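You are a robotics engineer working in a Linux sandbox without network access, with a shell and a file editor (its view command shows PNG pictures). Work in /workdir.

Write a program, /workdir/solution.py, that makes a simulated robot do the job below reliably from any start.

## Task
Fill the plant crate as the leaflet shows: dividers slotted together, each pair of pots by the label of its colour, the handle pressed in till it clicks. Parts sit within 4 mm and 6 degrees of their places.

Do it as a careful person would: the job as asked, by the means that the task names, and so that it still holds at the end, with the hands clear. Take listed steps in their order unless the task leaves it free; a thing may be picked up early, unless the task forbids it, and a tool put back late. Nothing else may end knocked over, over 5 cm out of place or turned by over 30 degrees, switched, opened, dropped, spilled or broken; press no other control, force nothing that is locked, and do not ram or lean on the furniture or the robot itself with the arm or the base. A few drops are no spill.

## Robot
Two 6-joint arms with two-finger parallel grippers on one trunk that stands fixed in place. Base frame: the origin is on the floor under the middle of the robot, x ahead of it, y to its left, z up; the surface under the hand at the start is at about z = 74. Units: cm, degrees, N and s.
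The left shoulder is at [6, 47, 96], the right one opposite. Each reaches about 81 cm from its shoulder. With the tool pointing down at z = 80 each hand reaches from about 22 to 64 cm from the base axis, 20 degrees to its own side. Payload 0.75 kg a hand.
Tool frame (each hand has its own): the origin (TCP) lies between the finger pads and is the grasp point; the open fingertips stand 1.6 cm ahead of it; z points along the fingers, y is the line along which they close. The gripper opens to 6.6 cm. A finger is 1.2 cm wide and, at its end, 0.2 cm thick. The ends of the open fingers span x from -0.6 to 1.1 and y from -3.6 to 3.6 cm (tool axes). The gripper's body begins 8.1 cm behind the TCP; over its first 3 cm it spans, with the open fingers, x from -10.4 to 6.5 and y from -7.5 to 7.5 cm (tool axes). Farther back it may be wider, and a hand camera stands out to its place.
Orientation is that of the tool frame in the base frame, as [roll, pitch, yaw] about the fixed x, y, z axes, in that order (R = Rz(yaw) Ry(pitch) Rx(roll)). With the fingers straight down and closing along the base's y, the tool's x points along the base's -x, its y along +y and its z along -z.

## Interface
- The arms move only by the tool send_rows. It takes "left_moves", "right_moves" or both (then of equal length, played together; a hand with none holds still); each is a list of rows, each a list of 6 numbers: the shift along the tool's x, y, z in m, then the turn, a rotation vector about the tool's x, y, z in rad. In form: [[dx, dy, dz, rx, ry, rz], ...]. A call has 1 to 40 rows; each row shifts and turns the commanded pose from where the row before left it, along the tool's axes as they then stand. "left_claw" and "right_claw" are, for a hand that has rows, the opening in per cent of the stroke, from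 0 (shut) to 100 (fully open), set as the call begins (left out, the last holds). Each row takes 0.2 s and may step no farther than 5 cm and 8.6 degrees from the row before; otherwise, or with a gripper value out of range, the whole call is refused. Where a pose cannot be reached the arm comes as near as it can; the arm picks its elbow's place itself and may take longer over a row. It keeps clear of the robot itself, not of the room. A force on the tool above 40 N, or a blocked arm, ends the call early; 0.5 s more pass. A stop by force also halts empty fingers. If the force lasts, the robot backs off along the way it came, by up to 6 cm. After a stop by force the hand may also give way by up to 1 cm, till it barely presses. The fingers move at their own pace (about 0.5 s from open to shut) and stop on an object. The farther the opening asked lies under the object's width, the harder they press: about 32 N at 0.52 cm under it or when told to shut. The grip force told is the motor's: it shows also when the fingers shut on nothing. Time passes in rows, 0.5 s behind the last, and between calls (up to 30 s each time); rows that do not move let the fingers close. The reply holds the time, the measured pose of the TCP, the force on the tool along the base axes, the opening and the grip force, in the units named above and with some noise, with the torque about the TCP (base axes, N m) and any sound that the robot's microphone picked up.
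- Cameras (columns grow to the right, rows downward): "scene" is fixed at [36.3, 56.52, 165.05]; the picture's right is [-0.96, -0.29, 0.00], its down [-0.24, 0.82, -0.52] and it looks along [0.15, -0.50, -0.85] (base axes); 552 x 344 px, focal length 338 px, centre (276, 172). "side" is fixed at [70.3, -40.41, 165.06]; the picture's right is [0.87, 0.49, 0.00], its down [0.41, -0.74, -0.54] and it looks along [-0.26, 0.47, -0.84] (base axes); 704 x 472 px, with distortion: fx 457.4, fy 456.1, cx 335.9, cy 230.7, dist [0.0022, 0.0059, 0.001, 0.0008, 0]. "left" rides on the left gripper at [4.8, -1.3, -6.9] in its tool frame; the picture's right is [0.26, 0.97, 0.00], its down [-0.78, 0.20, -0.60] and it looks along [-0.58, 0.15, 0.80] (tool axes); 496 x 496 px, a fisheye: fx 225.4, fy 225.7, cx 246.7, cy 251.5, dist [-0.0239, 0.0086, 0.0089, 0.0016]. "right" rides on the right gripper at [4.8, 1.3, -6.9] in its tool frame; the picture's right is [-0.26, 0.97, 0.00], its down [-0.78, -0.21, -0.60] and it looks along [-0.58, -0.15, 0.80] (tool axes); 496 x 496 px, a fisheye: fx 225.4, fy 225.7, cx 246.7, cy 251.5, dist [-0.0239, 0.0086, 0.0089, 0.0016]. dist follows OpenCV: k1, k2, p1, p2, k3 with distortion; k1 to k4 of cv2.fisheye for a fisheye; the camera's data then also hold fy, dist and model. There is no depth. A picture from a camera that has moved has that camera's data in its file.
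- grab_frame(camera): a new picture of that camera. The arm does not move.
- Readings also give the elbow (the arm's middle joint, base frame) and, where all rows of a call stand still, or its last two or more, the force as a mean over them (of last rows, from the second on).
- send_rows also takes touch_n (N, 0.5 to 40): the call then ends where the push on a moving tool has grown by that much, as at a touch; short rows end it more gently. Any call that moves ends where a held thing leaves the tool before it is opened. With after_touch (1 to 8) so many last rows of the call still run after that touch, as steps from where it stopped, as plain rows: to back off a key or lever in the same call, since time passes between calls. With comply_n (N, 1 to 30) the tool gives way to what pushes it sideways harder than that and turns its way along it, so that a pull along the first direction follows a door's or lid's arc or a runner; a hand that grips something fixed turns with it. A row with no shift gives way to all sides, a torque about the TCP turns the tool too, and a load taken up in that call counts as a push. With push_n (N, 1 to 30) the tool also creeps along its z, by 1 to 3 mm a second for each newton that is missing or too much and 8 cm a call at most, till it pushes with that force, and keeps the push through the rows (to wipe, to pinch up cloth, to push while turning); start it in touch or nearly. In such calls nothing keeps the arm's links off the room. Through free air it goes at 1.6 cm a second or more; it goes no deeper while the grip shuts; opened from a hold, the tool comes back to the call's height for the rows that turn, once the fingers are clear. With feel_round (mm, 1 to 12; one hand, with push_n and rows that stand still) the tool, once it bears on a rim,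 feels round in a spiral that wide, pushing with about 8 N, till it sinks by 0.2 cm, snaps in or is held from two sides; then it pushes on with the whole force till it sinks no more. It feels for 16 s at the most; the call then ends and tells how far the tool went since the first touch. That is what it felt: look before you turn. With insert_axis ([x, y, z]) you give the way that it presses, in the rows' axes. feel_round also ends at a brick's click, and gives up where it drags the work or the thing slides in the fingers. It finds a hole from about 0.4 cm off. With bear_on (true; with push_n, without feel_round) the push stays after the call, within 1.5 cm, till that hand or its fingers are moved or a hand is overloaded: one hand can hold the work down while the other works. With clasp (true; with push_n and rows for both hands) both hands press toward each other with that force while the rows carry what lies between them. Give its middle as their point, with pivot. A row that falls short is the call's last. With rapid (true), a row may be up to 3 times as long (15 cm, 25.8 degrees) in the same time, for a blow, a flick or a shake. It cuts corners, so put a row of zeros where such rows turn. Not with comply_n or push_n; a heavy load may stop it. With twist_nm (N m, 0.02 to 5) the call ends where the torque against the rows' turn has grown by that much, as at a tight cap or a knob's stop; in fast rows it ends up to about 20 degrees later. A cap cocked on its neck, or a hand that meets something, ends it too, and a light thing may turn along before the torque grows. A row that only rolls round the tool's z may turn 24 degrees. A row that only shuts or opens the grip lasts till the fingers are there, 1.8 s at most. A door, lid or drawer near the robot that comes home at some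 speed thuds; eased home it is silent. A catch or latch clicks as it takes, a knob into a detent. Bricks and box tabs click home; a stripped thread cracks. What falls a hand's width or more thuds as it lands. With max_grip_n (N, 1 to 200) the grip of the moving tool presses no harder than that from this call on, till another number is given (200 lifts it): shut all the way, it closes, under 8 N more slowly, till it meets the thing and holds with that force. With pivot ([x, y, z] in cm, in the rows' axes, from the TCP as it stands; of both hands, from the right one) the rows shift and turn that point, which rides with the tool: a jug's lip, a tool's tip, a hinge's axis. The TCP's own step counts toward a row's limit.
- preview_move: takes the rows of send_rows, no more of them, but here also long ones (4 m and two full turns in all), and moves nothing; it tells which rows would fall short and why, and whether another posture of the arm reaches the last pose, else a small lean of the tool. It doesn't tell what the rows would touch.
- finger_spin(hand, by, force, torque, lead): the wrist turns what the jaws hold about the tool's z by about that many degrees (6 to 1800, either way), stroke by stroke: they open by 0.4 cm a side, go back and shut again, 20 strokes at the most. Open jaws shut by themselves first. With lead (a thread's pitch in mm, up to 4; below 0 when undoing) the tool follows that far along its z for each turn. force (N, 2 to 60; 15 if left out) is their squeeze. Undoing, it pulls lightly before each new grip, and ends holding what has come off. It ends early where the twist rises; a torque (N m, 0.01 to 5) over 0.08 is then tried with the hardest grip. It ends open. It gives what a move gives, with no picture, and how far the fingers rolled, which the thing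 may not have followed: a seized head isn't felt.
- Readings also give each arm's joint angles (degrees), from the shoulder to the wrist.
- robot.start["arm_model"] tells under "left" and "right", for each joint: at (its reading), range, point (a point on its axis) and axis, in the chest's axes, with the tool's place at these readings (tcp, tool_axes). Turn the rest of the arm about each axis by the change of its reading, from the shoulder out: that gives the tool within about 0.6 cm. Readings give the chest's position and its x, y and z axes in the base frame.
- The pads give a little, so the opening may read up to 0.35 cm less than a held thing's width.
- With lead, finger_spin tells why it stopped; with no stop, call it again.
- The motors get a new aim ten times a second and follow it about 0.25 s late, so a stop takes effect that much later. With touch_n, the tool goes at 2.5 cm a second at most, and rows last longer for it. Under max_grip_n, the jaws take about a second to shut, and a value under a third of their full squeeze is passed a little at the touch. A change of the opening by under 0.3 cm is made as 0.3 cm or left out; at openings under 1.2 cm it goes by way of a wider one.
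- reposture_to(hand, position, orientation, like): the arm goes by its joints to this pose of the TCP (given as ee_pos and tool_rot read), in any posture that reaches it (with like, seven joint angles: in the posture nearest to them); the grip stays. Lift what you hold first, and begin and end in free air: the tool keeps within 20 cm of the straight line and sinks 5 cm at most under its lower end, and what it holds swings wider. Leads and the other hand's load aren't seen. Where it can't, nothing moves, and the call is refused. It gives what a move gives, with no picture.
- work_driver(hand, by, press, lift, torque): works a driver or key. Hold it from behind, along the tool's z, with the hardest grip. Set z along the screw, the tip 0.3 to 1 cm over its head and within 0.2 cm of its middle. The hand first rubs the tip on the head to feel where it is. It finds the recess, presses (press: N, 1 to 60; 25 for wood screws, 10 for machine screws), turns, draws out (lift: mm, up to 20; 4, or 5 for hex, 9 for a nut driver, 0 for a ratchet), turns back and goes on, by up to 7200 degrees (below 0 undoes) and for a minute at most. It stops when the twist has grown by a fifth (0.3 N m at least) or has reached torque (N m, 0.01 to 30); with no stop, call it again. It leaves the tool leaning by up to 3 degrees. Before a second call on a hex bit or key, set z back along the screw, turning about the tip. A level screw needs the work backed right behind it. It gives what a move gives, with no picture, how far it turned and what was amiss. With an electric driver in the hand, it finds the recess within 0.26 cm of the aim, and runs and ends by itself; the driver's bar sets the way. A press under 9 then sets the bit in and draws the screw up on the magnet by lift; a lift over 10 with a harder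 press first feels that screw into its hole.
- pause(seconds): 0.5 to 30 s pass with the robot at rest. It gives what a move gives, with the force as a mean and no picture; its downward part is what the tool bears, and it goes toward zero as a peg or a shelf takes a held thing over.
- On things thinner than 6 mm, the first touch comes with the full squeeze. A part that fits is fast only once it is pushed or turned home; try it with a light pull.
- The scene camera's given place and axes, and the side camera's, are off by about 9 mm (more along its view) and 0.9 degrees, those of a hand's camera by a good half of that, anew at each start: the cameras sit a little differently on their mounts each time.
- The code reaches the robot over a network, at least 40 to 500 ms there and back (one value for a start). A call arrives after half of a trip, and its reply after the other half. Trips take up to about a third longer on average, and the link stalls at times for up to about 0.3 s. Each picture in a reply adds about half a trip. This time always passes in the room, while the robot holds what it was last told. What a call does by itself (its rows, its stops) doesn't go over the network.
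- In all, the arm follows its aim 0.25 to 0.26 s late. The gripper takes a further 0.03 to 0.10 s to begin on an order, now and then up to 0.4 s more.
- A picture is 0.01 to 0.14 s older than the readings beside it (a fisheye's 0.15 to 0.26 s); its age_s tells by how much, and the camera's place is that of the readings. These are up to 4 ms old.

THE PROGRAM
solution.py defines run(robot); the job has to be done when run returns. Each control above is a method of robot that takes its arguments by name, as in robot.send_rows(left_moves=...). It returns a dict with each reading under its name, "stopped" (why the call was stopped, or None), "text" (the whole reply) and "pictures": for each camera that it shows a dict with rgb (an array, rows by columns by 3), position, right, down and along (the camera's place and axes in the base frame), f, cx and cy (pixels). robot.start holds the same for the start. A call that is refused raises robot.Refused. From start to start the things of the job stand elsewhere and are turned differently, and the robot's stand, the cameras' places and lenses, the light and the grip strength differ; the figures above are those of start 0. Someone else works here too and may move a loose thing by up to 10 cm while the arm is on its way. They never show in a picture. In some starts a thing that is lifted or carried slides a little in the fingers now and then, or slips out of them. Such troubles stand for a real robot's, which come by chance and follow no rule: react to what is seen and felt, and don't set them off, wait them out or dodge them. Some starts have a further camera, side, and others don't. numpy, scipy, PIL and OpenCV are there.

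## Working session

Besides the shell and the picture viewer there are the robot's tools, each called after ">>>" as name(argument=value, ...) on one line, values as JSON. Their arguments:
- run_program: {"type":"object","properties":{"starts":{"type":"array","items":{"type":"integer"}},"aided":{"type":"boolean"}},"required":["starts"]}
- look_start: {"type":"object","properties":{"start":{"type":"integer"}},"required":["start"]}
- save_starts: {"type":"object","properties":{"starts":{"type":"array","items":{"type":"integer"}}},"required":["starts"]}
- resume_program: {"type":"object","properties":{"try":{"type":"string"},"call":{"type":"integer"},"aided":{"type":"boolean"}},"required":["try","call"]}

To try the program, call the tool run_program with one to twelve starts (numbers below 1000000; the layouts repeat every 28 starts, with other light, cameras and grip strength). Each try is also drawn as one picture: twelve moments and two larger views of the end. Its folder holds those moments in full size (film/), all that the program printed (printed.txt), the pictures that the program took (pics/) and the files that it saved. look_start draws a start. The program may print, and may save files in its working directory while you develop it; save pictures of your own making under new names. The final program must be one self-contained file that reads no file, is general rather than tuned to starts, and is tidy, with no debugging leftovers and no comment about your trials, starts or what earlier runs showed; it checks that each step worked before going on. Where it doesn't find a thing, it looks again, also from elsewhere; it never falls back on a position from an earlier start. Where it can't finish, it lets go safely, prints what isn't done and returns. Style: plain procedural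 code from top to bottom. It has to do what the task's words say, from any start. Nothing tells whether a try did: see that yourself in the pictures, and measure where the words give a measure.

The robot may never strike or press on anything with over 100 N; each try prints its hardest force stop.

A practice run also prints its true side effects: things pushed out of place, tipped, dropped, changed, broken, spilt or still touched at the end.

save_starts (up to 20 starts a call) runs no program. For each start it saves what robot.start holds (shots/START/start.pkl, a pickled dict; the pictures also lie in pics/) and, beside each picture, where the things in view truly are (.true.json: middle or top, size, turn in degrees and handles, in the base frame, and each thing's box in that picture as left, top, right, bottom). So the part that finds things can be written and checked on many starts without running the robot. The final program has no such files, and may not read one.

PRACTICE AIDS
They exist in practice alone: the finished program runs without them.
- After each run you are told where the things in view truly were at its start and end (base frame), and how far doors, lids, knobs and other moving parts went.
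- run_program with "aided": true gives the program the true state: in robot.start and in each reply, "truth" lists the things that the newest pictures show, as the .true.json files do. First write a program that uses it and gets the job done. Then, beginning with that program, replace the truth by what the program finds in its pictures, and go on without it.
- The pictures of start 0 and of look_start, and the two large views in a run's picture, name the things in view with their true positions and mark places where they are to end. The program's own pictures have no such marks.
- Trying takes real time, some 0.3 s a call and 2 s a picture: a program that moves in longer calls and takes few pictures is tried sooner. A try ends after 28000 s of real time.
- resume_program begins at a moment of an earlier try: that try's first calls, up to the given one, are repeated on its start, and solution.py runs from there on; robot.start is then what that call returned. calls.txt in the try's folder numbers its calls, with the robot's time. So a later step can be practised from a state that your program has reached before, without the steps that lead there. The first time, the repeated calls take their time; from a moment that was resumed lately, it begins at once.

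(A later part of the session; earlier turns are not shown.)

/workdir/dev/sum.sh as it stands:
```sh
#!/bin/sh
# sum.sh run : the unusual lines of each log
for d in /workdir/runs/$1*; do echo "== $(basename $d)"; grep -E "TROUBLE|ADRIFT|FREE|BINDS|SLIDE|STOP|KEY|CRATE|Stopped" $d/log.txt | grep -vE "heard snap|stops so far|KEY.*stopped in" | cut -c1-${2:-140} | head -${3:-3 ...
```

View /workdir/runs/053_start209/film.png

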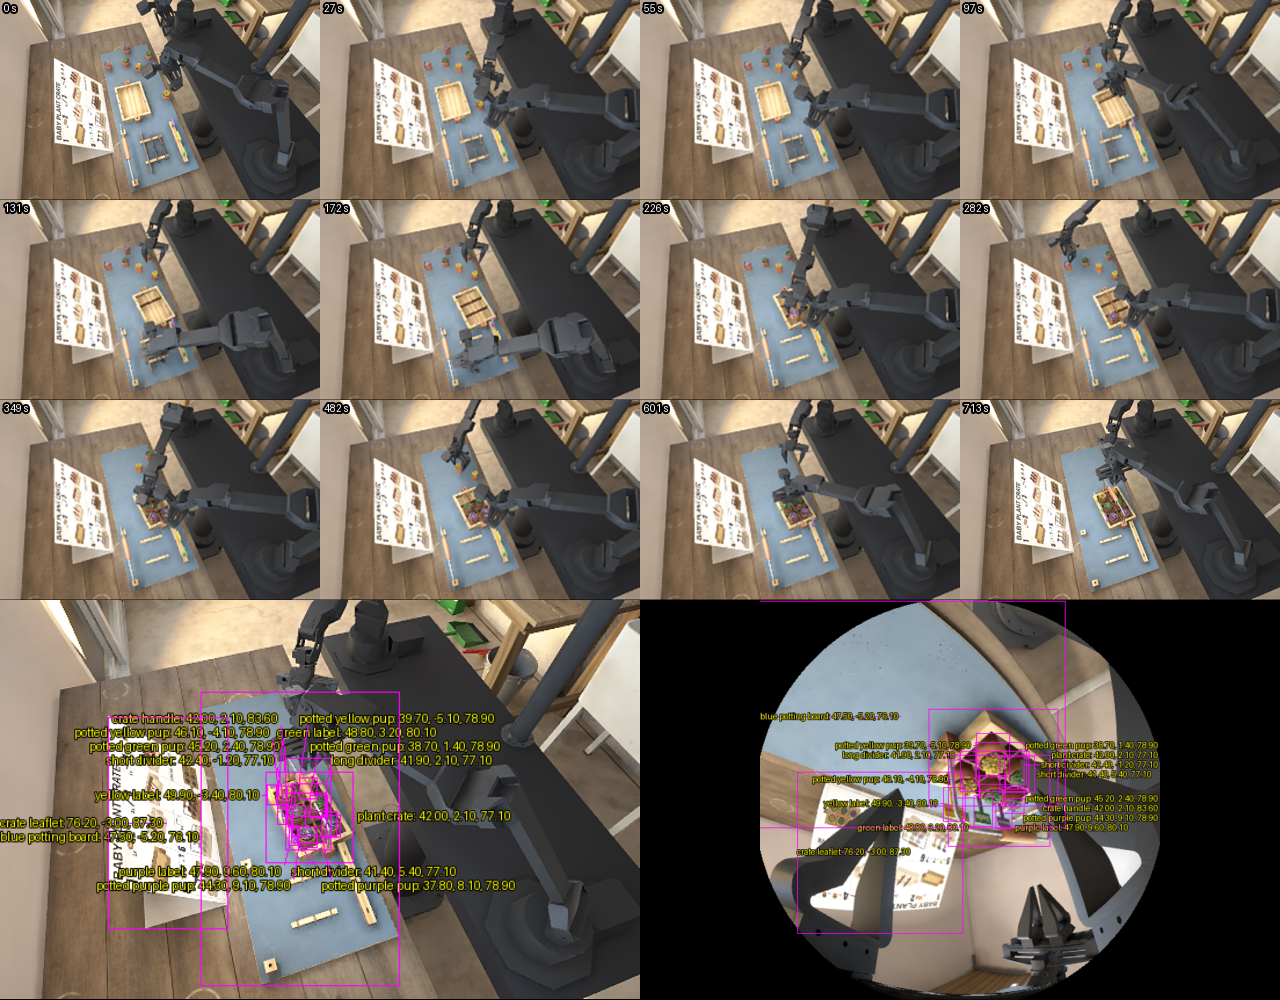

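>>> run_program(starts=[204,209,206,200,207], aided=true)

```text
start 204: the program ran to its end; ended at 551 s after 318 calls; force stops 0; side effects: none; picture: runs/054_start204/film.png
truly, at the start (base frame, cm): short divider middle [44.5, 33.3, 76.8], turned -90.0 degrees; short divider middle [48.5, 33.3, 76.8], turned -90.0 degrees; long divider middle [52.5, 33.3, 76.8], turned -90.0 degrees; potted purple pup middle [54.8, -24.1, 78.3], turned -84.0 degrees; potted purple pup middle [31.7, -15.7, 78.3], turned -135.0 degrees; purple label middle [36.5, 25.8, 79.8], turned -90.0 degrees; potted green pup middle [37.7, -34.1, 78.3], turned 28.0 degrees; potted green pup middle [51.5, -32.2, 78.3], turned -90.0 degrees; green label middle [36.5, 40.8, 79.8], turned -90.0 degrees; potted yellow pup middle [39.6, -7.7, 78.3], turned 63.0 degrees; potted yellow pup middle [43.7, -25.2, 78.3], turned -52.0 degrees; yellow label middle [36.5, 33.3, 79.8], turned -90.0 degrees; crate handle middle [60.3, 33.3, 82.4], turned -90.0 degrees; blue potting board middle [47.5, 4.8, 76.1], turned -90.0 degrees; plant crate middle [52.0, 4.8, 77.1], turned -90.0 degrees
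truly, at the end (base frame, cm): short divider middle [37.7, 0.1, 77.1], turned 1.0 degrees; short divider middle [37.6, 6.7, 77.1], turned 1.0 degrees; long divider middle [37.6, 3.4, 77.1], turned -89.0 degrees; potted purple pup middle [34.4, 10.0, 78.9], turned -45.0 degrees; potted purple pup middle [41.0, 10.0, 78.9], turned -127.0 degrees; purple label middle [44.6, 10.1, 80.1], turned -89.0 degrees; potted green pup middle [34.4, 3.4, 78.9], turned 68.0 degrees; potted green pup middle [40.9, 3.4, 78.9], turned -52.0 degrees; green label middle [44.6, 3.4, 80.1], turned -89.0 degrees; potted yellow pup middle [34.4, -3.3, 78.9], turned 70.0 degrees; potted yellow pup middle [41.0, -3.2, 78.9], turned -30.0 degrees; yellow label middle [44.7, -3.1, 80.1], turned -89.0 degrees; crate handle middle [37.7, 3.4, 83.6], turned -89.0 degrees; plant crate middle [37.7, 3.4, 77.1], turned -89.0 degrees; blue potting board middle [47.5, 4.8, 76.1], turned -90.0 degrees

start 209: the program ran to its end; ended at 563 s after 316 calls; force stops 0; side effects: none; picture: runs/054_start209/film.png
truly, at the start (base frame, cm): short divider middle [44.5, 23.3, 76.8], turned -90.0 degrees; short divider middle [48.5, 23.3, 76.8], turned -90.0 degrees; long divider middle [52.5, 23.3, 76.8], turned -90.0 degrees; potted purple pup middle [60.1, -33.7, 78.3], turned -105.0 degrees; potted purple pup middle [46.0, -43.5, 78.3], turned 59.0 degrees; purple label middle [36.5, 15.8, 79.8], turned -90.0 degrees; potted green pup middle [33.9, -34.2, 78.3], turned 82.0 degrees; potted green pup middle [49.2, -33.2, 78.3], turned 51.0 degrees; green label middle [36.5, 30.8, 79.8], turned -90.0 degrees; potted yellow pup middle [42.6, -25.9, 78.3], turned 169.0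 degrees; potted yellow pup middle [33.3, -2.2, 78.3], turned -97.0 degrees; yellow label middle [36.5, 23.3, 79.8], turned -90.0 degrees; crate handle middle [60.3, 23.3, 82.4], turned -90.0 degrees; blue potting board middle [47.5, -5.2, 76.1], turned -90.0 degrees; plant crate middle [52.0, -5.2, 77.1], turned -90.0 degrees
truly, at the end (base frame, cm): short divider middle [42.3, -0.9, 77.1], turned 9.0 degrees; short divider middle [41.3, 5.7, 77.1], turned 9.0 degrees; long divider middle [41.8, 2.4, 77.1], turned -81.0 degrees; potted purple pup middle [44.0, 9.5, 78.9], turned -62.0 degrees; potted purple pup middle [37.5, 8.4, 78.9], turned 116.0 degrees; purple label middle [47.7, 9.9, 80.1], turned -81.0 degrees; potted green pup middle [38.7, 1.7, 78.9], turned 114.0 degrees; potted green pup middle [45.0, 2.8, 78.9], turned 86.0 degrees; green label middle [48.6, 3.5, 80.1], turned -81.0 degrees; potted yellow pup middle [46.0, -3.8, 78.9], turned -173.0 degrees; potted yellow pup middle [39.4, -4.6, 78.9], turned -102.0 degrees; yellow label middle [49.6, -3.0, 80.1], turned -81.0 degrees; crate handle middle [41.8, 2.4, 83.6], turned -81.0 degrees; plant crate middle [41.8, 2.4, 77.1], turned -81.0 degrees; blue potting board middle [47.5, -5.2, 76.1], turned -90.0 degrees; crate leaflet middle [76.2, -3.0, 87.3], turned -91.0 degrees

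start 206: the program ran to its end; ended at 488 s after 323 calls; force stops 0; side effects: none; picture: runs/054_start206/film.png
truly, at the start (base frame, cm): short divider middle [49.5, 28.3, 76.8], turned -90.0 degrees; short divider middle [53.5, 28.3, 76.8], turned -90.0 degrees; long divider middle [57.5, 28.3, 76.8], turned -90.0 degrees; potted purple pup middle [66.0, -35.9, 78.3], turned 150.0 degrees; potted purple pup middle [40.0, -8.3, 78.3], turned 111.0 degrees; purple label middle [41.5, 20.8, 79.8], turned -90.0 degrees; potted green pup middle [48.0, -17.5, 78.3], turned -80.0 degrees; potted green pup middle [55.2, -31.3, 78.3], turned -29.0 degrees; green label middle [41.5, 35.8, 79.8], turned -90.0 degrees; potted yellow pup middle [37.8, -34.1, 78.3], turned -82.0 degrees; potted yellow pup middle [36.8, -24.7, 78.3], turned -27.0 degrees; yellow label middle [41.5, 28.3, 79.8], turned -90.0 degrees; crate handle middle [65.3, 28.3, 82.4], turned -90.0 degrees; blue potting board middle [52.5, -0.2, 76.1], turned -90.0 degrees; plant crate middle [57.0, -0.2, 77.1], turned -90.0 degrees
truly, at the end (base frame, cm): short divider middle [43.7, -0.5, 77.1], turned 13.0 degrees; short divider middle [42.2, 5.9, 77.1], turned 13.0 degrees; long divider middle [42.9, 2.6, 77.1], turned -77.0 degrees; potted purple pup middle [44.5, 10.0, 78.9], turned -164.0 degrees; potted purple pup middle [38.2, 8.3, 78.9], turned 123.0 degrees; purple label middle [48.1, 10.7, 80.1], turned -77.0 degrees; potted green pup middle [46.3, 3.3, 78.9], turned -63.0 degrees; potted green pup middle [39.8, 1.9, 78.9], turned 10.0 degrees; green label middle [49.6, 4.3, 80.1], turned -77.0 degrees; potted yellow pup middle [47.6, -3.1, 78.9], turned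 -57.0 degrees; potted yellow pup middle [41.2, -4.6, 78.9], turned -12.0 degrees; yellow label middle [51.2, -2.2, 80.1], turned -77.0 degrees; crate handle middle [42.9, 2.7, 83.6], turned -77.0 degrees; plant crate middle [42.9, 2.7, 77.1], turned -77.0 degrees; blue potting board middle [52.5, -0.2, 76.1], turned -90.0 degrees

start 200: the program ran to its end; ended at 524 s after 315 calls; force stops 0; side effects: none; picture: runs/054_start200/film.png
truly, at the start (base frame, cm): short divider middle [49.5, 23.3, 76.8], turned -90.0 degrees; short divider middle [53.5, 23.3, 76.8], turned -90.0 degrees; long divider middle [57.5, 23.3, 76.8], turned -90.0 degrees; potted purple pup middle [66.6, -37.1, 78.3], turned 29.0 degrees; potted purple pup middle [52.2, -47.4, 78.3], turned 117.0 degrees; purple label middle [41.5, 15.8, 79.8], turned -90.0 degrees; potted green pup middle [45.2, -31.4, 78.3], turned 143.0 degrees; potted green pup middle [57.4, -39.9, 78.3], turned -84.0 degrees; green label middle [41.5, 30.8, 79.8], turned -90.0 degrees; potted yellow pup middle [43.0, -16.2, 78.3], turned -81.0 degrees; potted yellow pup middle [45.0, -44.7, 78.3], turned -83.0 degrees; yellow label middle [41.5, 23.3, 79.8], turned -90.0 degrees; crate handle middle [65.3, 23.3, 82.4], turned -90.0 degrees; blue potting board middle [52.5, -5.2, 76.1], turned -90.0 degrees; plant crate middle [57.0, -5.2, 77.1], turned -90.0 degrees
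truly, at the end (base frame, cm): short divider middle [44.3, -3.6, 77.1], turned 8.0 degrees; short divider middle [43.3, 3.0, 77.1], turned 8.0 degrees; long divider middle [43.8, -0.3, 77.1], turned -81.0 degrees; potted purple pup middle [39.6, 5.8, 78.9], turned 78.0 degrees; potted purple pup middle [45.9, 6.7, 78.9], turned 157.0 degrees; purple label middle [49.7, 7.3, 80.1], turned -81.0 degrees; potted green pup middle [47.0, 0.3, 78.9], turned 171.0 degrees; potted green pup middle [40.7, -0.7, 78.9], turned -38.0 degrees; green label middle [50.7, 0.8, 80.1], turned -82.0 degrees; potted yellow pup middle [48.0, -6.4, 78.9], turned -76.0 degrees; potted yellow pup middle [41.5, -7.2, 78.9], turned -37.0 degrees; yellow label middle [51.6, -5.8, 80.1], turned -82.0 degrees; crate handle middle [43.8, -0.3, 83.6], turned -82.0 degrees; plant crate middle [43.8, -0.3, 77.1], turned -82.0 degrees; blue potting board middle [52.5, -5.2, 76.1], turned -90.0 degrees

start 207: the program ran to its end; ended at 535 s after 324 calls; force stops 0; side effects: none; picture: runs/054_start207/film.png
truly, at the start (base frame, cm): short divider middle [44.5, 23.3, 76.8], turned -90.0 degrees; short divider middle [48.5, 23.3, 76.8], turned -90.0 degrees; long divider middle [52.5, 23.3, 76.8], turned -90.0 degrees; potted purple pup middle [55.8, -40.9, 78.3], turned 98.0 degrees; potted purple pup middle [33.5, -34.1, 78.3], turned 124.0 degrees; purple label middle [36.5, 15.8, 79.8], turned -90.0 degrees; potted green pup middle [33.3, -5.5, 78.3], turned 134.0 degrees; potted green pup middle [62.3, -33.9, 78.3], turned 50.0 degrees; green label middle [36.5, 30.8, 79.8], turned -90.0 degrees; potted yellow pup middle [36.9, -17.7, 78.3], turned -46.0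 degrees; potted yellow pup middle [55.2, -23.2, 78.3], turned -108.0 degrees; yellow label middle [36.5, 23.3, 79.8], turned -90.0 degrees; crate handle middle [60.3, 23.3, 82.4], turned -90.0 degrees; blue potting board middle [47.5, -5.2, 76.1], turned -90.0 degrees; plant crate middle [52.0, -5.2, 77.1], turned -90.0 degrees
truly, at the end (base frame, cm): short divider middle [43.0, -1.0, 77.1], turned 13.0 degrees; short divider middle [41.5, 5.4, 77.1], turned 13.0 degrees; long divider middle [42.3, 2.2, 77.1], turned -77.0 degrees; potted purple pup middle [44.0, 9.2, 78.9], turned 147.0 degrees; potted purple pup middle [37.7, 7.9, 78.9], turned 159.0 degrees; purple label middle [47.6, 10.1, 80.1], turned -77.0 degrees; potted green pup middle [38.9, 1.4, 78.9], turned 135.0 degrees; potted green pup middle [45.4, 2.8, 78.9], turned 90.0 degrees; green label middle [49.0, 3.8, 80.1], turned -77.0 degrees; potted yellow pup middle [46.9, -3.6, 78.9], turned -42.0 degrees; potted yellow pup middle [40.3, -5.1, 78.9], turned -83.0 degrees; yellow label middle [50.5, -2.7, 80.1], turned -78.0 degrees; crate handle middle [42.3, 2.2, 83.6], turned -77.0 degrees; plant crate middle [42.3, 2.2, 77.1], turned -77.0 degrees; blue potting board middle [47.5, -5.2, 76.1], turned -90.0 degrees; crate leaflet middle [82.1, -3.4, 87.3], turned -79.0 degrees
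```

```bash
cd /workdir; dev/sum.sh 054; cd dev; python3 t_pots.py 054; grep -hE "pot over|pot . seated|TROUBLE" ../runs/054_start20[4679]/log.txt | cut -c1-90
```

```text
== 054_start200
== 054_start204
   SLIDE second short divider [-0.06 -0.98 -0.73] [-0.24 -2.51 -0.26]
== 054_start206
== 054_start207
== 054_start209
   SLIDE pot 3 [ 0.63 -0.11  3.27] [-0.03 -0.64  0.01]
start200 [0.4 0.1] [1.8 0.6] [-0.3 -0.5] [-2.   0.2] [1.3 0.3] [0.  0.1] max 2.0
start204 [-0.6 -0.3] [-1.  -0.3] [-0.6  0.3] [0.6 1.3] [ 1.6 -0.3] [0.  1.3] max 1.6
start206 [ 1.2 -0.4] [-0.2 -0.7] [ 0.5 -1. ] [-1.3  1.9] [-1.2 -1. ] [ 0.5 -0.7] max 2.3
start207 [-1.7 -0. ] [-1.1 -0.1] [ 0.4 -0.1] [-1.1 -0.5] [0.8 0.9] [-1.4 -0.4] max 1.7
start209 [ 0.2 -0.9] [ 0.4 -1.7] [0.2 0.8] [ 0.3 -0.4] [-0.1  0.2] [ 2.4 -1.5] max 2.9
after release 30 est [-0.23 -0.34] [0.98 0.87] true [-0.02 -0.15] [1.04 0.78] est-true [-0.21 -0.19] [0.49 0.45]
at check 30 est [-0.19 -0.41] [0.96 0.85] true [ 0.   -0.09] [1.05 0.79] est-true [-0.19 -0.31] [0.47 0.44]
seat axes: over [-0.01 -0.46] [0.85 0.64] seated [-0.23 -0.34] [0.98 0.87] diff [1.29 1.04]
   pot over [0.81 0.81 4.24]
pot 5 seated [ 1.21 -0.2   0.06 -0.03 -0.01 -0.04]
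   pot over [-1.48  0.36  3.14]
pot 4 seated [ 0.67  1.27  0.09 -0.03  0.02 -0.08]
   pot over [ 1.03 -0.52  4.66]
pot 2 seated [-0.77 -0.03  0.08 -0.04  0.01  0.04]
   pot over [0.91 0.64 2.77]
pot 6 seated [ 0.26  0.9   0.12 -0.04  0.01  0.09]
   pot over [ 2.11 -0.29  4.71]
   pot over [-0.85 -0.11  3.47]
pot 1 seated [-0.34 -0.39  0.11 -0.01 -0.    0.12]
   pot over [ 1.23 -0.11  4.09]
pot 3 seated [-0.67 -0.71  0.09 -0.07 -0.    0.29]
   pot over [ 0.54 -1.07  6.95]
pot 4 seated [-0.72  1.35  0.11 -0.03  0.02 -0.03]
   pot over [-3.18  0.85  2.12]
   pot over [ 1.72 -0.52  5.26]
pot 2 seated [ 0.18 -0.17  0.08 -0.04  0.01  0.04]
   pot over [-0.34 -0.75  4.44]
pot 3 seated [ 0.99 -1.8   0.09 -0.04 -0.   -0.14]
   pot over [ 0.35 -0.48  3.79]
pot 1 seated [ 0.9  -0.62  0.13 -0.06  0.08  0.1 ]
   pot over [-0.47 -0.69  2.72]
pot 5 seated [-1.08 -1.45  0.04 -0.05  0.03  0.08]
   pot over [-0.99 -0.08  4.09]
pot 6 seated [-0.64 -1.08  0.04 -0.04  0.08 -0.02]
   pot over [-0.61 -0.05  3.52]
pot 2 seated [-0.82 -1.07  0.11 -0.04  0.01  0.08]
   pot over [-0.92 -0.9   4.32]
pot 5 seated [ 1.17  0.42  0.06 -0.05  0.04 -0.08]
   pot over [-1.45 -1.76  3.84]
   pot over [-0.32  0.08  5.03]
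pot 6 seated [-1.54 -1.28  0.04 -0.03  0.    0.11]
   pot over [-1.15 -1.18  3.95]
pot 1 seated [-1.93 -0.18  0.09 -0.05  0.02  0.13]
   pot over [-1.1  -0.67  3.09]
pot 3 seated [-0.51 -1.36  0.03 -0.04  0.01  0.11]
   pot over [-0.55 -1.1   3.85]
pot 4 seated [-2.07 -0.7   0.08 -0.07  0.03  0.11]
   pot over [-2.25 -0.47  3.45]
   pot over [-0.1  -1.66  3.66]
pot 3 seated [-0.26  0.44  0.12 -0.02  0.01 -0.14]
   pot over [ 2.06 -0.48  6.64]
   pot over [ 0.21 -1.24  4.79]
pot 4 seated [ 0.36 -0.    0.12 -0.05 -0.04 -0.3 ]
   pot over [0.05 0.82 5.97]
pot 1 seated [ 0.14 -0.79  0.04 -0.02 -0.02  0.02]
   pot over [-0.13 -1.74  5.01]
pot 6 seated [ 1.31 -1.93  0.17 -0.05  0.02 -0.06]
   pot over [ 0.79 -1.63  4.47]
   pot over [ 0.89 -0.28  5.64]
pot 2 seated [-0.68 -1.82  0.06 -0.05  0.01  0.  ]
   pot over [ 1.36 -0.17  4.69]
pot 5 seated [-0.73  0.47  0.1  -0.02  0.01 -0.04]
```

```bash
cd /workdir; python3 dev/final.py; cmp solution.py runs/053_start200/solution.py && echo identical
```

```text
1918 lines
identical
```

>>> run_program(starts=[210,211,212,213,214,215,216,217,218,219], aided=false)

```text
start 210: the program ran to its end; ended at 500 s after 320 calls; force stops 0; side effects: none; picture: runs/055_start210/film.png
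truly, at the start (base frame, cm): short divider middle [44.5, 28.3, 76.8], turned -90.0 degrees; short divider middle [48.5, 28.3, 76.8], turned -90.0 degrees; long divider middle [52.5, 28.3, 76.8], turned -90.0 degrees; potted purple pup middle [50.7, -25.0, 78.3], turned -54.0 degrees; potted purple pup middle [34.6, -27.2, 78.3], turned 32.0 degrees; purple label middle [36.5, 20.8, 79.8], turned -90.0 degrees; potted green pup middle [36.0, -17.0, 78.3], turned 112.0 degrees; potted green pup middle [59.0, -30.8, 78.3], turned -20.0 degrees; green label middle [36.5, 35.8, 79.8], turned -90.0 degrees; potted yellow pup middle [41.6, -46.4, 76.2], turned 4.0 degrees; potted yellow pup middle [58.2, -39.2, 78.3], turned 51.0 degrees; yellow label middle [36.5, 28.3, 79.8], turned -90.0 degrees; crate handle middle [60.3, 28.3, 82.4], turned -90.0 degrees; blue potting board middle [47.5, -0.2, 76.1], turned -90.0 degrees; plant crate middle [52.0, -0.2, 77.1], turned -90.0 degrees
truly, at the end (base frame, cm): short divider middle [38.0, -0.6, 77.1], turned 0.0 degrees; short divider middle [38.0, 6.0, 77.1], turned 0.0 degrees; long divider middle [38.1, 2.7, 77.1], turned -90.0 degrees; potted purple pup middle [41.2, 9.3, 78.9], turned -22.0 degrees; potted purple pup middle [34.7, 9.5, 78.9], turned 63.0 degrees; purple label middle [45.0, 9.4, 80.1], turned -91.0 degrees; potted green pup middle [34.9, 2.8, 78.9], turned 127.0 degrees; potted green pup middle [41.3, 2.8, 78.9], turned 17.0 degrees; green label middle [45.0, 2.8, 80.1], turned -90.0 degrees; potted yellow pup middle [34.7, -3.7, 78.9], turned 89.0 degrees; potted yellow pup middle [41.2, -4.0, 78.9], turned 93.0 degrees; yellow label middle [45.0, -3.8, 80.1], turned -90.0 degrees; crate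 handle middle [38.0, 2.7, 83.6], turned -90.0 degrees; plant crate middle [38.0, 2.7, 77.1], turned -90.0 degrees; blue potting board middle [47.5, -0.2, 76.1], turned -90.0 degrees
The crate is filled and its handle has clicked home.

start 211: the program ran to its end; ended at 524 s after 321 calls; force stops 0; side effects: none; picture: runs/055_start211/film.png
truly, at the start (base frame, cm): short divider middle [39.5, 33.3, 76.8], turned -90.0 degrees; short divider middle [43.5, 33.3, 76.8], turned -90.0 degrees; long divider middle [47.5, 33.3, 76.8], turned -90.0 degrees; potted purple pup middle [48.3, -22.6, 78.3], turned 158.0 degrees; potted purple pup middle [29.2, -15.9, 78.3], turned -162.0 degrees; purple label middle [31.5, 25.8, 79.8], turned -90.0 degrees; potted green pup middle [35.8, -37.5, 78.3], turned 48.0 degrees; potted green pup middle [49.0, -30.8, 78.3], turned -52.0 degrees; green label middle [31.5, 40.8, 79.8], turned -90.0 degrees; potted yellow pup middle [28.5, -23.6, 78.3], turned -69.0 degrees; potted yellow pup middle [51.9, -14.1, 78.3], turned -153.0 degrees; yellow label middle [31.5, 33.3, 79.8], turned -90.0 degrees; crate handle middle [55.3, 33.3, 82.4], turned -90.0 degrees; blue potting board middle [42.5, 4.8, 76.1], turned -90.0 degrees; plant crate middle [47.0, 4.8, 77.1], turned -90.0 degrees
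truly, at the end (base frame, cm): short divider middle [37.4, -0.5, 77.1], turned 1.0 degrees; short divider middle [37.2, 6.1, 77.1], turned 1.0 degrees; long divider middle [37.3, 2.8, 77.1], turned -89.0 degrees; potted purple pup middle [33.8, 9.3, 78.9], turned -168.0 degrees; potted purple pup middle [40.4, 9.5, 78.9], turned -156.0 degrees; purple label middle [44.1, 9.5, 80.1], turned -89.0 degrees; potted green pup middle [40.5, 2.9, 78.9], turned 86.0 degrees; potted green pup middle [33.9, 2.7, 78.9], turned -11.0 degrees; green label middle [44.2, 2.9, 80.1], turned -89.0 degrees; potted yellow pup middle [40.8, -3.7, 78.9], turned -64.0 degrees; potted yellow pup middle [34.1, -3.7, 78.9], turned -132.0 degrees; yellow label middle [44.3, -3.6, 80.1], turned -89.0 degrees; crate handle middle [37.3, 2.8, 83.6], turned -89.0 degrees; plant crate middle [37.3, 2.8, 77.1], turned -89.0 degrees; blue potting board middle [42.5, 4.8, 76.1], turned -90.0 degrees; crate leaflet middle [77.9, 4.6, 87.3], turned -109.0 degrees
The crate is filled and its handle has clicked home.

start 212: the program ran to its end; ended at 438 s after 234 calls; force stops 0; side effects: none; picture: runs/055_start212/film.png
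truly, at the start (base frame, cm): short divider middle [44.5, 38.3, 76.8], turned -90.0 degrees; short divider middle [48.5, 38.3, 76.8], turned -90.0 degrees; long divider middle [52.5, 38.3, 76.8], turned -90.0 degrees; potted purple pup middle [48.7, -15.5, 78.3], turned 34.0 degrees; potted purple pup middle [44.0, -31.7, 78.3], turned 94.0 degrees; purple label middle [36.5, 30.8, 79.8], turned -90.0 degrees; potted green pup middle [32.5, -30.0, 78.3], turned 55.0 degrees; potted green pup middle [58.4, -19.4, 78.3], turned -14.0 degrees; green label middle [36.5, 45.8, 79.8], turned -90.0 degrees; potted yellow pup middle [33.7, 13.7, 78.3], turned -60.0 degrees; potted yellow pup middle [39.1, -18.4, 78.3], turned -79.0 degrees; yellow label middle [36.5, 38.3, 79.8], turned -90.0 degrees; crate handle middle [60.3, 38.3, 82.4], turned -90.0 degrees; blue potting board middle [47.5, 9.8, 76.1], turned -90.0 degrees; plant crate middle [52.0, 9.8, 77.1], turned -90.0 degrees
truly, at the end (base frame, cm): short divider middle [37.5, -0.7, 77.1], turned 0.0 degrees; short divider middle [37.5, 5.9, 77.1], turned 0.0 degrees; long divider middle [37.4, 2.6, 77.1], turned -90.0 degrees; potted purple pup middle [49.5, -5.1, 77.4], turned -65.0 degrees; potted purple pup middle [44.0, -31.7, 78.3], turned 93.0 degrees; purple label middle [36.6, 30.8, 79.8], turned -90.0 degrees; potted green pup middle [32.5, -30.0, 78.3], turned 55.0 degrees; potted green pup middle [58.4, -19.4, 78.3], turned -14.0 degrees; green label middle [36.6, 45.8, 79.8], turned -90.0 degrees; potted yellow pup middle [57.0, -9.4, 78.3], turned -118.0 degrees; potted yellow pup middle [39.1, -18.4, 78.3], turned -79.0 degrees; yellow label middle [36.6, 38.3, 79.8], turned -90.0 degrees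; crate handle middle [60.3, 38.3, 82.3], turned -90.0 degrees; blue potting board middle [47.5, 9.8, 76.1], turned -90.0 degrees; plant crate middle [37.5, 2.6, 77.1], turned -90.0 degrees
Trying again: the pot 1 slipped out of the fingers.
Trying again: not all six pots are to be seen.
Trying again: not all six pots are to be seen.
Trying again: not all six pots are to be seen.
Trying again: not all six pots are to be seen.
Trying again: not all six pots are to be seen.
Stopped: not all six pots are to be seen. Not done: purple pot, purple pot, green pot, green pot, yellow pot, yellow pot, centring the pots, yellow label, green label, purple label, handle, pressing the handle home.

start 213: the program ran to its end; ended at 484 s after 309 calls; force stops 0; side effects: none; picture: runs/055_start213/film.png
truly, at the start (base frame, cm): short divider middle [44.5, 33.3, 76.8], turned -90.0 degrees; short divider middle [48.5, 33.3, 76.8], turned -90.0 degrees; long divider middle [52.5, 33.3, 76.8], turned -90.0 degrees; potted purple pup middle [56.6, -20.0, 78.3], turned 167.0 degrees; potted purple pup middle [43.7, -34.7, 78.3], turned 96.0 degrees; purple label middle [36.5, 25.8, 79.8], turned -90.0 degrees; potted green pup middle [44.1, -16.6, 78.3], turned 25.0 degrees; potted green pup middle [52.3, -30.6, 78.3], turned -104.0 degrees; green label middle [36.5, 40.8, 79.8], turned -90.0 degrees; potted yellow pup middle [32.5, -16.7, 78.3], turned -47.0 degrees; potted yellow pup middle [34.4, -31.8, 78.3], turned 101.0 degrees; yellow label middle [36.5, 33.3, 79.8], turned -90.0 degrees; crate handle middle [60.3, 33.3, 82.4], turned -90.0 degrees; blue potting board middle [47.5, 4.8, 76.1], turned -90.0 degrees; plant crate middle [52.0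, 4.8, 77.1], turned -90.0 degrees
truly, at the end (base frame, cm): short divider middle [37.8, -1.2, 77.1], turned 2.0 degrees; short divider middle [37.6, 5.4, 77.1], turned 2.0 degrees; long divider middle [37.7, 2.1, 77.1], turned -88.0 degrees; potted purple pup middle [40.8, 8.8, 78.9], turned -163.0 degrees; potted purple pup middle [34.1, 8.5, 78.9], turned 143.0 degrees; purple label middle [44.4, 8.9, 80.1], turned -88.0 degrees; potted green pup middle [41.0, 2.1, 78.9], turned 29.0 degrees; potted green pup middle [34.4, 2.2, 78.9], turned -64.0 degrees; green label middle [44.6, 2.3, 80.1], turned -88.0 degrees; potted yellow pup middle [40.9, -4.4, 78.9], turned -44.0 degrees; potted yellow pup middle [34.6, -4.4, 78.9], turned 130.0 degrees; yellow label middle [44.8, -4.3, 80.1], turned -88.0 degrees; crate handle middle [37.7, 2.1, 83.6], turned -89.0 degrees; plant crate middle [37.7, 2.1, 77.1], turned -88.0 degrees; blue potting board middle [47.5, 4.8, 76.1], turned -90.0 degrees
Trying again: the pot 3 is not where it was.
The crate is filled and its handle has clicked home.

start 214: the program ran to its end; ended at 588 s after 312 calls; force stops 0; side effects: none; picture: runs/055_start214/film.png
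truly, at the start (base frame, cm): short divider middle [44.5, 33.3, 76.8], turned -90.0 degrees; short divider middle [48.5, 33.3, 76.8], turned -90.0 degrees; long divider middle [52.5, 33.3, 76.8], turned -90.0 degrees; potted purple pup middle [59.6, -21.3, 78.3], turned 110.0 degrees; potted purple pup middle [41.7, -26.2, 78.3], turned -96.0 degrees; purple label middle [36.5, 25.8, 79.8], turned -90.0 degrees; potted green pup middle [42.0, -38.1, 78.3], turned -153.0 degrees; potted green pup middle [56.0, -30.8, 78.3], turned -117.0 degrees; green label middle [36.5, 40.8, 79.8], turned -90.0 degrees; potted yellow pup middle [31.6, -7.2, 78.3], turned 155.0 degrees; potted yellow pup middle [33.8, 3.3, 78.3], turned -75.0 degrees; yellow label middle [36.5, 33.3, 79.8], turned -90.0 degrees; crate handle middle [60.3, 33.3, 82.4], turned -90.0 degrees; blue potting board middle [47.5, 4.8, 76.1], turned -90.0 degrees; plant crate middle [52.0, 4.8, 77.1], turned -90.0 degrees
truly, at the end (base frame, cm): short divider middle [38.9, -1.5, 77.1], turned 4.0 degrees; short divider middle [38.5, 5.1, 77.1], turned 4.0 degrees; long divider middle [38.7, 1.7, 77.1], turned -86.0 degrees; potted purple pup middle [34.9, 8.2, 78.9], turned 146.0 degrees; potted purple pup middle [41.5, 8.6, 78.9], turned -68.0 degrees; purple label middle [45.2, 8.9, 80.1], turned -86.0 degrees; potted green pup middle [42.0, 2.1, 78.9], turned -117.0 degrees; potted green pup middle [35.4, 1.6, 78.9], turned -77.0 degrees; green label middle [45.6, 2.3, 80.1], turned -86.0 degrees; potted yellow pup middle [42.4, -4.6, 78.9], turned 148.0 degrees; potted yellow pup middle [35.9, -5.0, 78.9], turned -82.0 degrees; yellow label middle [46.1, -4.3, 80.1], turned -86.0 degrees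; crate handle middle [38.7, 1.8, 83.6], turned -86.0 degrees; plant crate middle [38.7, 1.8, 77.1], turned -86.0 degrees; blue potting board middle [47.5, 4.8, 76.1], turned -90.0 degrees
The crate is filled and its handle has clicked home.

start 215: the program ran to its end; ended at 487 s after 306 calls; force stops 0; side effects: none; picture: runs/055_start215/film.png
truly, at the start (base frame, cm): short divider middle [39.5, 23.3, 76.8], turned -90.0 degrees; short divider middle [43.5, 23.3, 76.8], turned -90.0 degrees; long divider middle [47.5, 23.3, 76.8], turned -90.0 degrees; potted purple pup middle [52.9, -35.4, 78.3], turned -95.0 degrees; potted purple pup middle [29.0, -39.4, 78.3], turned -154.0 degrees; purple label middle [31.5, 15.8, 79.8], turned -90.0 degrees; potted green pup middle [30.7, -26.8, 78.3], turned 116.0 degrees; potted green pup middle [53.1, -41.8, 78.3], turned -2.0 degrees; green label middle [31.5, 30.8, 79.8], turned -90.0 degrees; potted yellow pup middle [38.3, -41.3, 78.3], turned 4.0 degrees; potted yellow pup middle [47.2, -46.6, 78.3], turned 91.0 degrees; yellow label middle [31.5, 23.3, 79.8], turned -90.0 degrees; crate handle middle [55.3, 23.3, 82.4], turned -90.0 degrees; blue potting board middle [42.5, -5.2, 76.1], turned -90.0 degrees; plant crate middle [47.0, -5.2, 77.1], turned -90.0 degrees
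truly, at the end (base frame, cm): short divider middle [37.1, -1.6, 77.1], turned 0.0 degrees; short divider middle [37.1, 5.0, 77.1], turned 0.0 degrees; long divider middle [37.1, 1.7, 77.1], turned -90.0 degrees; potted purple pup middle [40.4, 8.5, 78.9], turned -4.0 degrees; potted purple pup middle [33.7, 8.3, 78.9], turned -5.0 degrees; purple label middle [44.1, 8.4, 80.1], turned -89.0 degrees; potted green pup middle [40.4, 1.7, 78.9], turned 131.0 degrees; potted green pup middle [33.8, 1.8, 78.9], turned 53.0 degrees; green label middle [44.0, 1.7, 80.1], turned -90.0 degrees; potted yellow pup middle [40.4, -4.9, 78.9], turned 45.0 degrees; potted yellow pup middle [33.8, -4.8, 78.9], turned 148.0 degrees; yellow label middle [44.1, -4.8, 80.1], turned -90.0 degrees; crate handle middle [37.1, 1.7, 83.6], turned -90.0 degrees; plant crate middle [37.1, 1.7, 77.1], turned -90.0 degrees; blue potting board middle [42.4, -5.2, 76.1], turned -90.0 degrees; crate leaflet middle [75.5, -3.0, 87.3], turned -87.0 degrees
The crate is filled and its handle has clicked home.

start 216: the program ran to its end; ended at 648 s after 330 calls; force stops 0; side effects: none; picture: runs/055_start216/film.png
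truly, at the start (base frame, cm): short divider middle [44.5, 33.3, 76.8], turned -90.0 degrees; short divider middle [48.5, 33.3, 76.8], turned -90.0 degrees; long divider middle [52.5, 33.3, 76.8], turned -90.0 degrees; potted purple pup middle [51.5, -23.7, 78.3], turned -90.0 degrees; potted purple pup middle [39.1, -35.8, 78.3], turned -137.0 degrees; purple label middle [36.5, 25.8, 79.8], turned -90.0 degrees; potted green pup middle [32.0, -28.1, 78.3], turned -19.0 degrees; potted green pup middle [55.9, -29.5, 78.3], turned -93.0 degrees; green label middle [36.5, 40.8, 79.8], turned -90.0 degrees; potted yellow pup middle [34.4, 1.8, 78.3], turned 167.0 degrees; potted yellow pup middle [47.4, -15.7, 78.3], turned 123.0 degrees; yellow label middle [36.5, 33.3, 79.8], turned -90.0 degrees; crate handle middle [60.3, 33.3, 82.4], turned -90.0 degrees; blue potting board middle [47.5, 4.8, 76.1], turned -90.0 degrees; plant crate middle [52.0, 4.8, 77.1], turned -90.0 degrees
truly, at the end (base frame, cm): short divider middle [38.7, -0.4, 77.1], turned 4.0 degrees; short divider middle [38.2, 6.1, 77.1], turned 4.0 degrees; long divider middle [38.5, 2.8, 77.1], turned -86.0 degrees; potted purple pup middle [41.3, 9.6, 78.9], turned -59.0 degrees; potted purple pup middle [34.8, 9.2, 78.9], turned -92.0 degrees; purple label middle [45.0, 9.9, 80.1], turned -86.0 degrees; potted green pup middle [35.2, 2.7, 78.9], turned 5.0 degrees; potted green pup middle [41.8, 3.0, 78.9], turned -58.0 degrees; green label middle [45.3, 3.4, 80.1], turned -86.0 degrees; potted yellow pup middle [42.1, -3.5, 78.9], turned 158.0 degrees; potted yellow pup middle [35.8, -3.8, 78.9], turned 142.0 degrees; yellow label middle [45.8, -3.3, 80.1], turned -86.0 degrees; crate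 handle middle [38.5, 2.9, 83.6], turned -86.0 degrees; plant crate middle [38.5, 2.9, 77.1], turned -86.0 degrees; blue potting board middle [47.5, 4.8, 76.1], turned -90.0 degrees
Trying again: a pot stands off the middle of its cell.
The crate is filled and its handle has clicked home.

start 217: the program ran to its end; ended at 523 s after 330 calls; force stops 0; side effects: none; picture: runs/055_start217/film.png
truly, at the start (base frame, cm): short divider middle [39.5, 28.3, 76.8], turned -90.0 degrees; short divider middle [43.5, 28.3, 76.8], turned -90.0 degrees; long divider middle [47.5, 28.3, 76.8], turned -90.0 degrees; potted purple pup middle [47.2, -37.5, 78.3], turned -51.0 degrees; potted purple pup middle [28.7, -30.5, 78.3], turned 93.0 degrees; purple label middle [31.5, 20.8, 79.8], turned -90.0 degrees; potted green pup middle [28.6, -2.1, 78.3], turned -116.0 degrees; potted green pup middle [57.4, -31.8, 78.3], turned -50.0 degrees; green label middle [31.5, 35.8, 79.8], turned -90.0 degrees; potted yellow pup middle [39.4, -32.3, 78.3], turned -118.0 degrees; potted yellow pup middle [30.6, -9.4, 78.3], turned 113.0 degrees; yellow label middle [31.5, 28.3, 79.8], turned -90.0 degrees; crate handle middle [55.3, 28.3, 82.4], turned -90.0 degrees; blue potting board middle [42.5, -0.2, 76.1], turned -90.0 degrees; plant crate middle [47.0, -0.2, 77.1], turned -90.0 degrees
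truly, at the end (base frame, cm): short divider middle [37.3, -1.3, 77.1], turned 1.0 degrees; short divider middle [37.3, 5.3, 77.1], turned 1.0 degrees; long divider middle [37.3, 2.1, 77.1], turned -90.0 degrees; potted purple pup middle [40.4, 8.6, 78.9], turned -6.0 degrees; potted purple pup middle [33.9, 8.6, 78.9], turned 119.0 degrees; purple label middle [44.2, 8.7, 80.1], turned -90.0 degrees; potted green pup middle [34.0, 2.1, 78.9], turned -119.0 degrees; potted green pup middle [40.6, 2.0, 78.9], turned -11.0 degrees; green label middle [44.3, 2.1, 80.1], turned -89.0 degrees; potted yellow pup middle [40.7, -4.4, 78.9], turned -91.0 degrees; potted yellow pup middle [34.1, -4.6, 78.9], turned 113.0 degrees; yellow label middle [44.3, -4.5, 80.1], turned -89.0 degrees; crate handle middle [37.3, 2.0, 83.6], turned -89.0 degrees; plant crate middle [37.3, 2.0, 77.1], turned -89.0 degrees; blue potting board middle [42.5, -0.2, 76.1], turned -90.0 degrees; crate leaflet middle [76.0, -1.7, 87.3], turned -83.0 degrees
The crate is filled and its handle has clicked home.

start 218: the program ran to its end; ended at 494 s after 307 calls; force stops 0; side effects: none; picture: runs/055_start218/film.png
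truly, at the start (base frame, cm): short divider middle [49.5, 33.3, 76.8], turned -90.0 degrees; short divider middle [53.5, 33.3, 76.8], turned -90.0 degrees; long divider middle [57.5, 33.3, 76.8], turned -90.0 degrees; potted purple pup middle [65.3, -20.6, 78.3], turned -167.0 degrees; potted purple pup middle [61.3, -35.6, 78.3], turned -92.0 degrees; purple label middle [41.5, 25.8, 79.8], turned -90.0 degrees; potted green pup middle [50.4, -14.7, 78.3], turned 134.0 degrees; potted green pup middle [64.9, -28.5, 78.3], turned 49.0 degrees; green label middle [41.5, 40.8, 79.8], turned -90.0 degrees; potted yellow pup middle [42.8, -30.9, 78.3], turned -170.0 degrees; potted yellow pup middle [38.2, -22.7, 78.3], turned -28.0 degrees; yellow label middle [41.5, 33.3, 79.8], turned -90.0 degrees; crate handle middle [65.3, 33.3, 82.4], turned -90.0 degrees; blue potting board middle [52.5, 4.8, 76.1], turned -90.0 degrees; plant crate middle [57.0, 4.8, 77.1], turned -90.0 degrees
truly, at the end (base frame, cm): short divider middle [43.4, -0.5, 77.1], turned 13.0 degrees; short divider middle [42.0, 5.9, 77.1], turned 13.0 degrees; long divider middle [42.7, 2.7, 77.1], turned -77.0 degrees; potted purple pup middle [38.1, 8.4, 78.9], turned -129.0 degrees; potted purple pup middle [44.5, 9.9, 78.9], turned -49.0 degrees; purple label middle [48.0, 10.7, 80.1], turned -77.0 degrees; potted green pup middle [39.6, 2.0, 78.9], turned 154.0 degrees; potted green pup middle [46.0, 3.4, 78.9], turned 81.0 degrees; green label middle [49.4, 4.3, 80.1], turned -77.0 degrees; potted yellow pup middle [40.9, -4.6, 78.9], turned -143.0 degrees; potted yellow pup middle [47.3, -3.0, 78.9], turned -18.0 degrees; yellow label middle [51.0, -2.2, 80.1], turned -77.0 degrees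; crate handle middle [42.7, 2.7, 83.6], turned -77.0 degrees; plant crate middle [42.7, 2.7, 77.1], turned -77.0 degrees; blue potting board middle [52.5, 4.8, 76.1], turned -90.0 degrees
The crate is filled and its handle has clicked home.

start 219: the program ran to its end; ended at 622 s after 325 calls; force stops 0; side effects: none; picture: runs/055_start219/film.png
truly, at the start (base frame, cm): short divider middle [39.5, 28.3, 76.8], turned -90.0 degrees; short divider middle [43.5, 28.3, 76.8], turned -90.0 degrees; long divider middle [47.5, 28.3, 76.8], turned -90.0 degrees; potted purple pup middle [47.8, -31.4, 78.3], turned 114.0 degrees; potted purple pup middle [34.5, -29.4, 78.3], turned -85.0 degrees; purple label middle [31.5, 20.8, 79.8], turned -90.0 degrees; potted green pup middle [29.0, -19.5, 78.3], turned -117.0 degrees; potted green pup middle [56.5, -33.3, 78.3], turned 122.0 degrees; green label middle [31.5, 35.8, 79.8], turned -90.0 degrees; potted yellow pup middle [30.9, -9.2, 78.3], turned 121.0 degrees; potted yellow pup middle [26.9, -37.8, 78.3], turned 94.0 degrees; yellow label middle [31.5, 28.3, 79.8], turned -90.0 degrees; crate handle middle [55.3, 28.3, 82.4], turned -90.0 degrees; plant crate middle [47.0, -0.2, 77.1], turned -90.0 degrees; blue potting board middle [42.5, -0.2, 76.1], turned -90.0 degrees
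truly, at the end (base frame, cm): short divider middle [37.8, -0.6, 77.1], turned 0.0 degrees; short divider middle [37.8, 6.0, 77.1], turned 0.0 degrees; long divider middle [37.9, 2.6, 77.1], turned -90.0 degrees; potted purple pup middle [34.5, 9.1, 78.9], turned 157.0 degrees; potted purple pup middle [41.1, 9.1, 78.9], turned -30.0 degrees; purple label middle [44.8, 9.2, 80.1], turned -90.0 degrees; potted green pup middle [41.1, 2.5, 78.9], turned -113.0 degrees; potted green pup middle [34.5, 2.5, 78.9], turned 168.0 degrees; green label middle [44.7, 2.7, 80.1], turned -90.0 degrees; potted yellow pup middle [34.6, -3.8, 78.9], turned 121.0 degrees; potted yellow pup middle [41.1, -3.9, 78.9], turned 119.0 degrees; yellow label middle [44.7, -3.9, 80.1], turned -90.0 degrees; crate handle middle [37.8, 2.6, 83.6], turned -90.0 degrees; plant crate middle [37.8, 2.6, 77.1], turned -90.0 degrees; blue potting board middle [42.5, -0.2, 76.1], turned -90.0 degrees; crate leaflet middle [78.4, 3.5, 87.3], turned -105.0 degrees
The crate is filled and its handle has clicked home.
```

```bash
cd /workdir; ls runs/055_start212/pics | grep png | tail -48 | tr '\n' ' '; cat dev/mont.py; cat dev/show.py
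```

```text
135_right.png 138_left.png 139_right.png 143_right.png 146_right.png 150_right.png 152_right.png 154_right.png 157_right.png 160_left.png 164_right.png 167_left.png 171_right.png 173_right.png 175_right.png 177_right.png 181_left.png 184_right.png 188_left.png 191_right.png 193_right.png 195_right.png 198_right.png 201_left.png 204_right.png 208_left.png 211_right.png 213_right.png 215_right.png 218_right.png 221_left.png 224_right.png 228_left.png 231_right.png 233_right.png 235_right.png 237_right.png 241_left.png 244_right.png 247_left.png 251_right.png 253_right.png 255_right.png 257_right.png 260_left.png 264_right.png 267_left.png 270_right.png import cv2,numpy as np,sys
# mont.py out cols scale rot files...
out=sys.argv[1];cols=int(sys.argv[2]);sc=float(sys.argv[3]);rot=int(sys.argv[4])
ims=[]
for f in sys.argv[5:]:
    im=cv2.imread(f)
    if rot: im=im[::-1,::-1].copy()
    im=cv2.resize(im,None,fx=sc,fy=sc,interpolation=cv2.INTER_CUBIC if sc>1 else cv2.INTER_AREA)
    cv2.putText(im,f.split('/')[-1][:-4],(3,14),0,0.5,(0,255,255),1)
    ims.append(im)
H=max(i.shape[0] for i in ims);W=max(i.shape[1] for i in ims)
ims=[np.pad(i,((0,H-i.shape[0]),(0,W-i.shape[1]),(0,0))) for i in ims]
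while len(ims)%cols: ims.append(ims[0]*0)
cv2.imwrite(out,np.vstack([np.hstack(ims[i:i+cols]) for i in range(0,len(ims),cols)]))
# show.py run n[:cam][:x0,y0,x1,y1] ... [-s scale] [-c cols] [-raw]   (crop in the turned picture)
from lib import *
import sys
a=sys.argv[1:]; s=2; cols=2; raw=False
if '-s' in a: i=a.index('-s'); s=float(a[i+1]); del a[i:i+2]
if '-c' in a: i=a.index('-c'); cols=int(a[i+1]); del a[i:i+2]
if '-raw' in a: a.remove('-raw'); raw=True
ims=[]
for w in a[1:]:
    w=w.split(':'); job=job_at(a[0],w[0])
    for p,c,_ in job.views:
        if len(w)>1 and w[1] and c[0]!=w[1]: continue
        im=(cv2.resize(p['rgb'][:,:,::-1],None,fx=s,fy=s,interpolation=cv2.INTER_CUBIC) if raw else draw(p,c,job.things,job.poses,s=s))[::-1,::-1]
        x0,y0,x1,y1=[int(float(v)*s) for v in (w[2].split(',') if len(w)>2 else (0,100,496,496))]
        im=im[y0:y1,x0:x1].copy(); cv2.putText(im,f'{w[0]} {c}',(3,14),0,0.5,(0,255,255),1); ims.append(im)
H=max(i.shape[0] for i in ims);W=max(i.shape[1] for i in ims)
ims=[np.pad(i,((0,H-i.shape[0]),(0,W-i.shape[1]),(0,0))) for i in ims]; cols=min(cols,len(ims))
while len(ims)%cols: ims.append(ims[0]*0)
cv2.imwrite('/workdir/dev/m1.png',np.vstack([np.hstack(ims[i:i+cols]) for i in range(0,len(ims),cols)]))
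```

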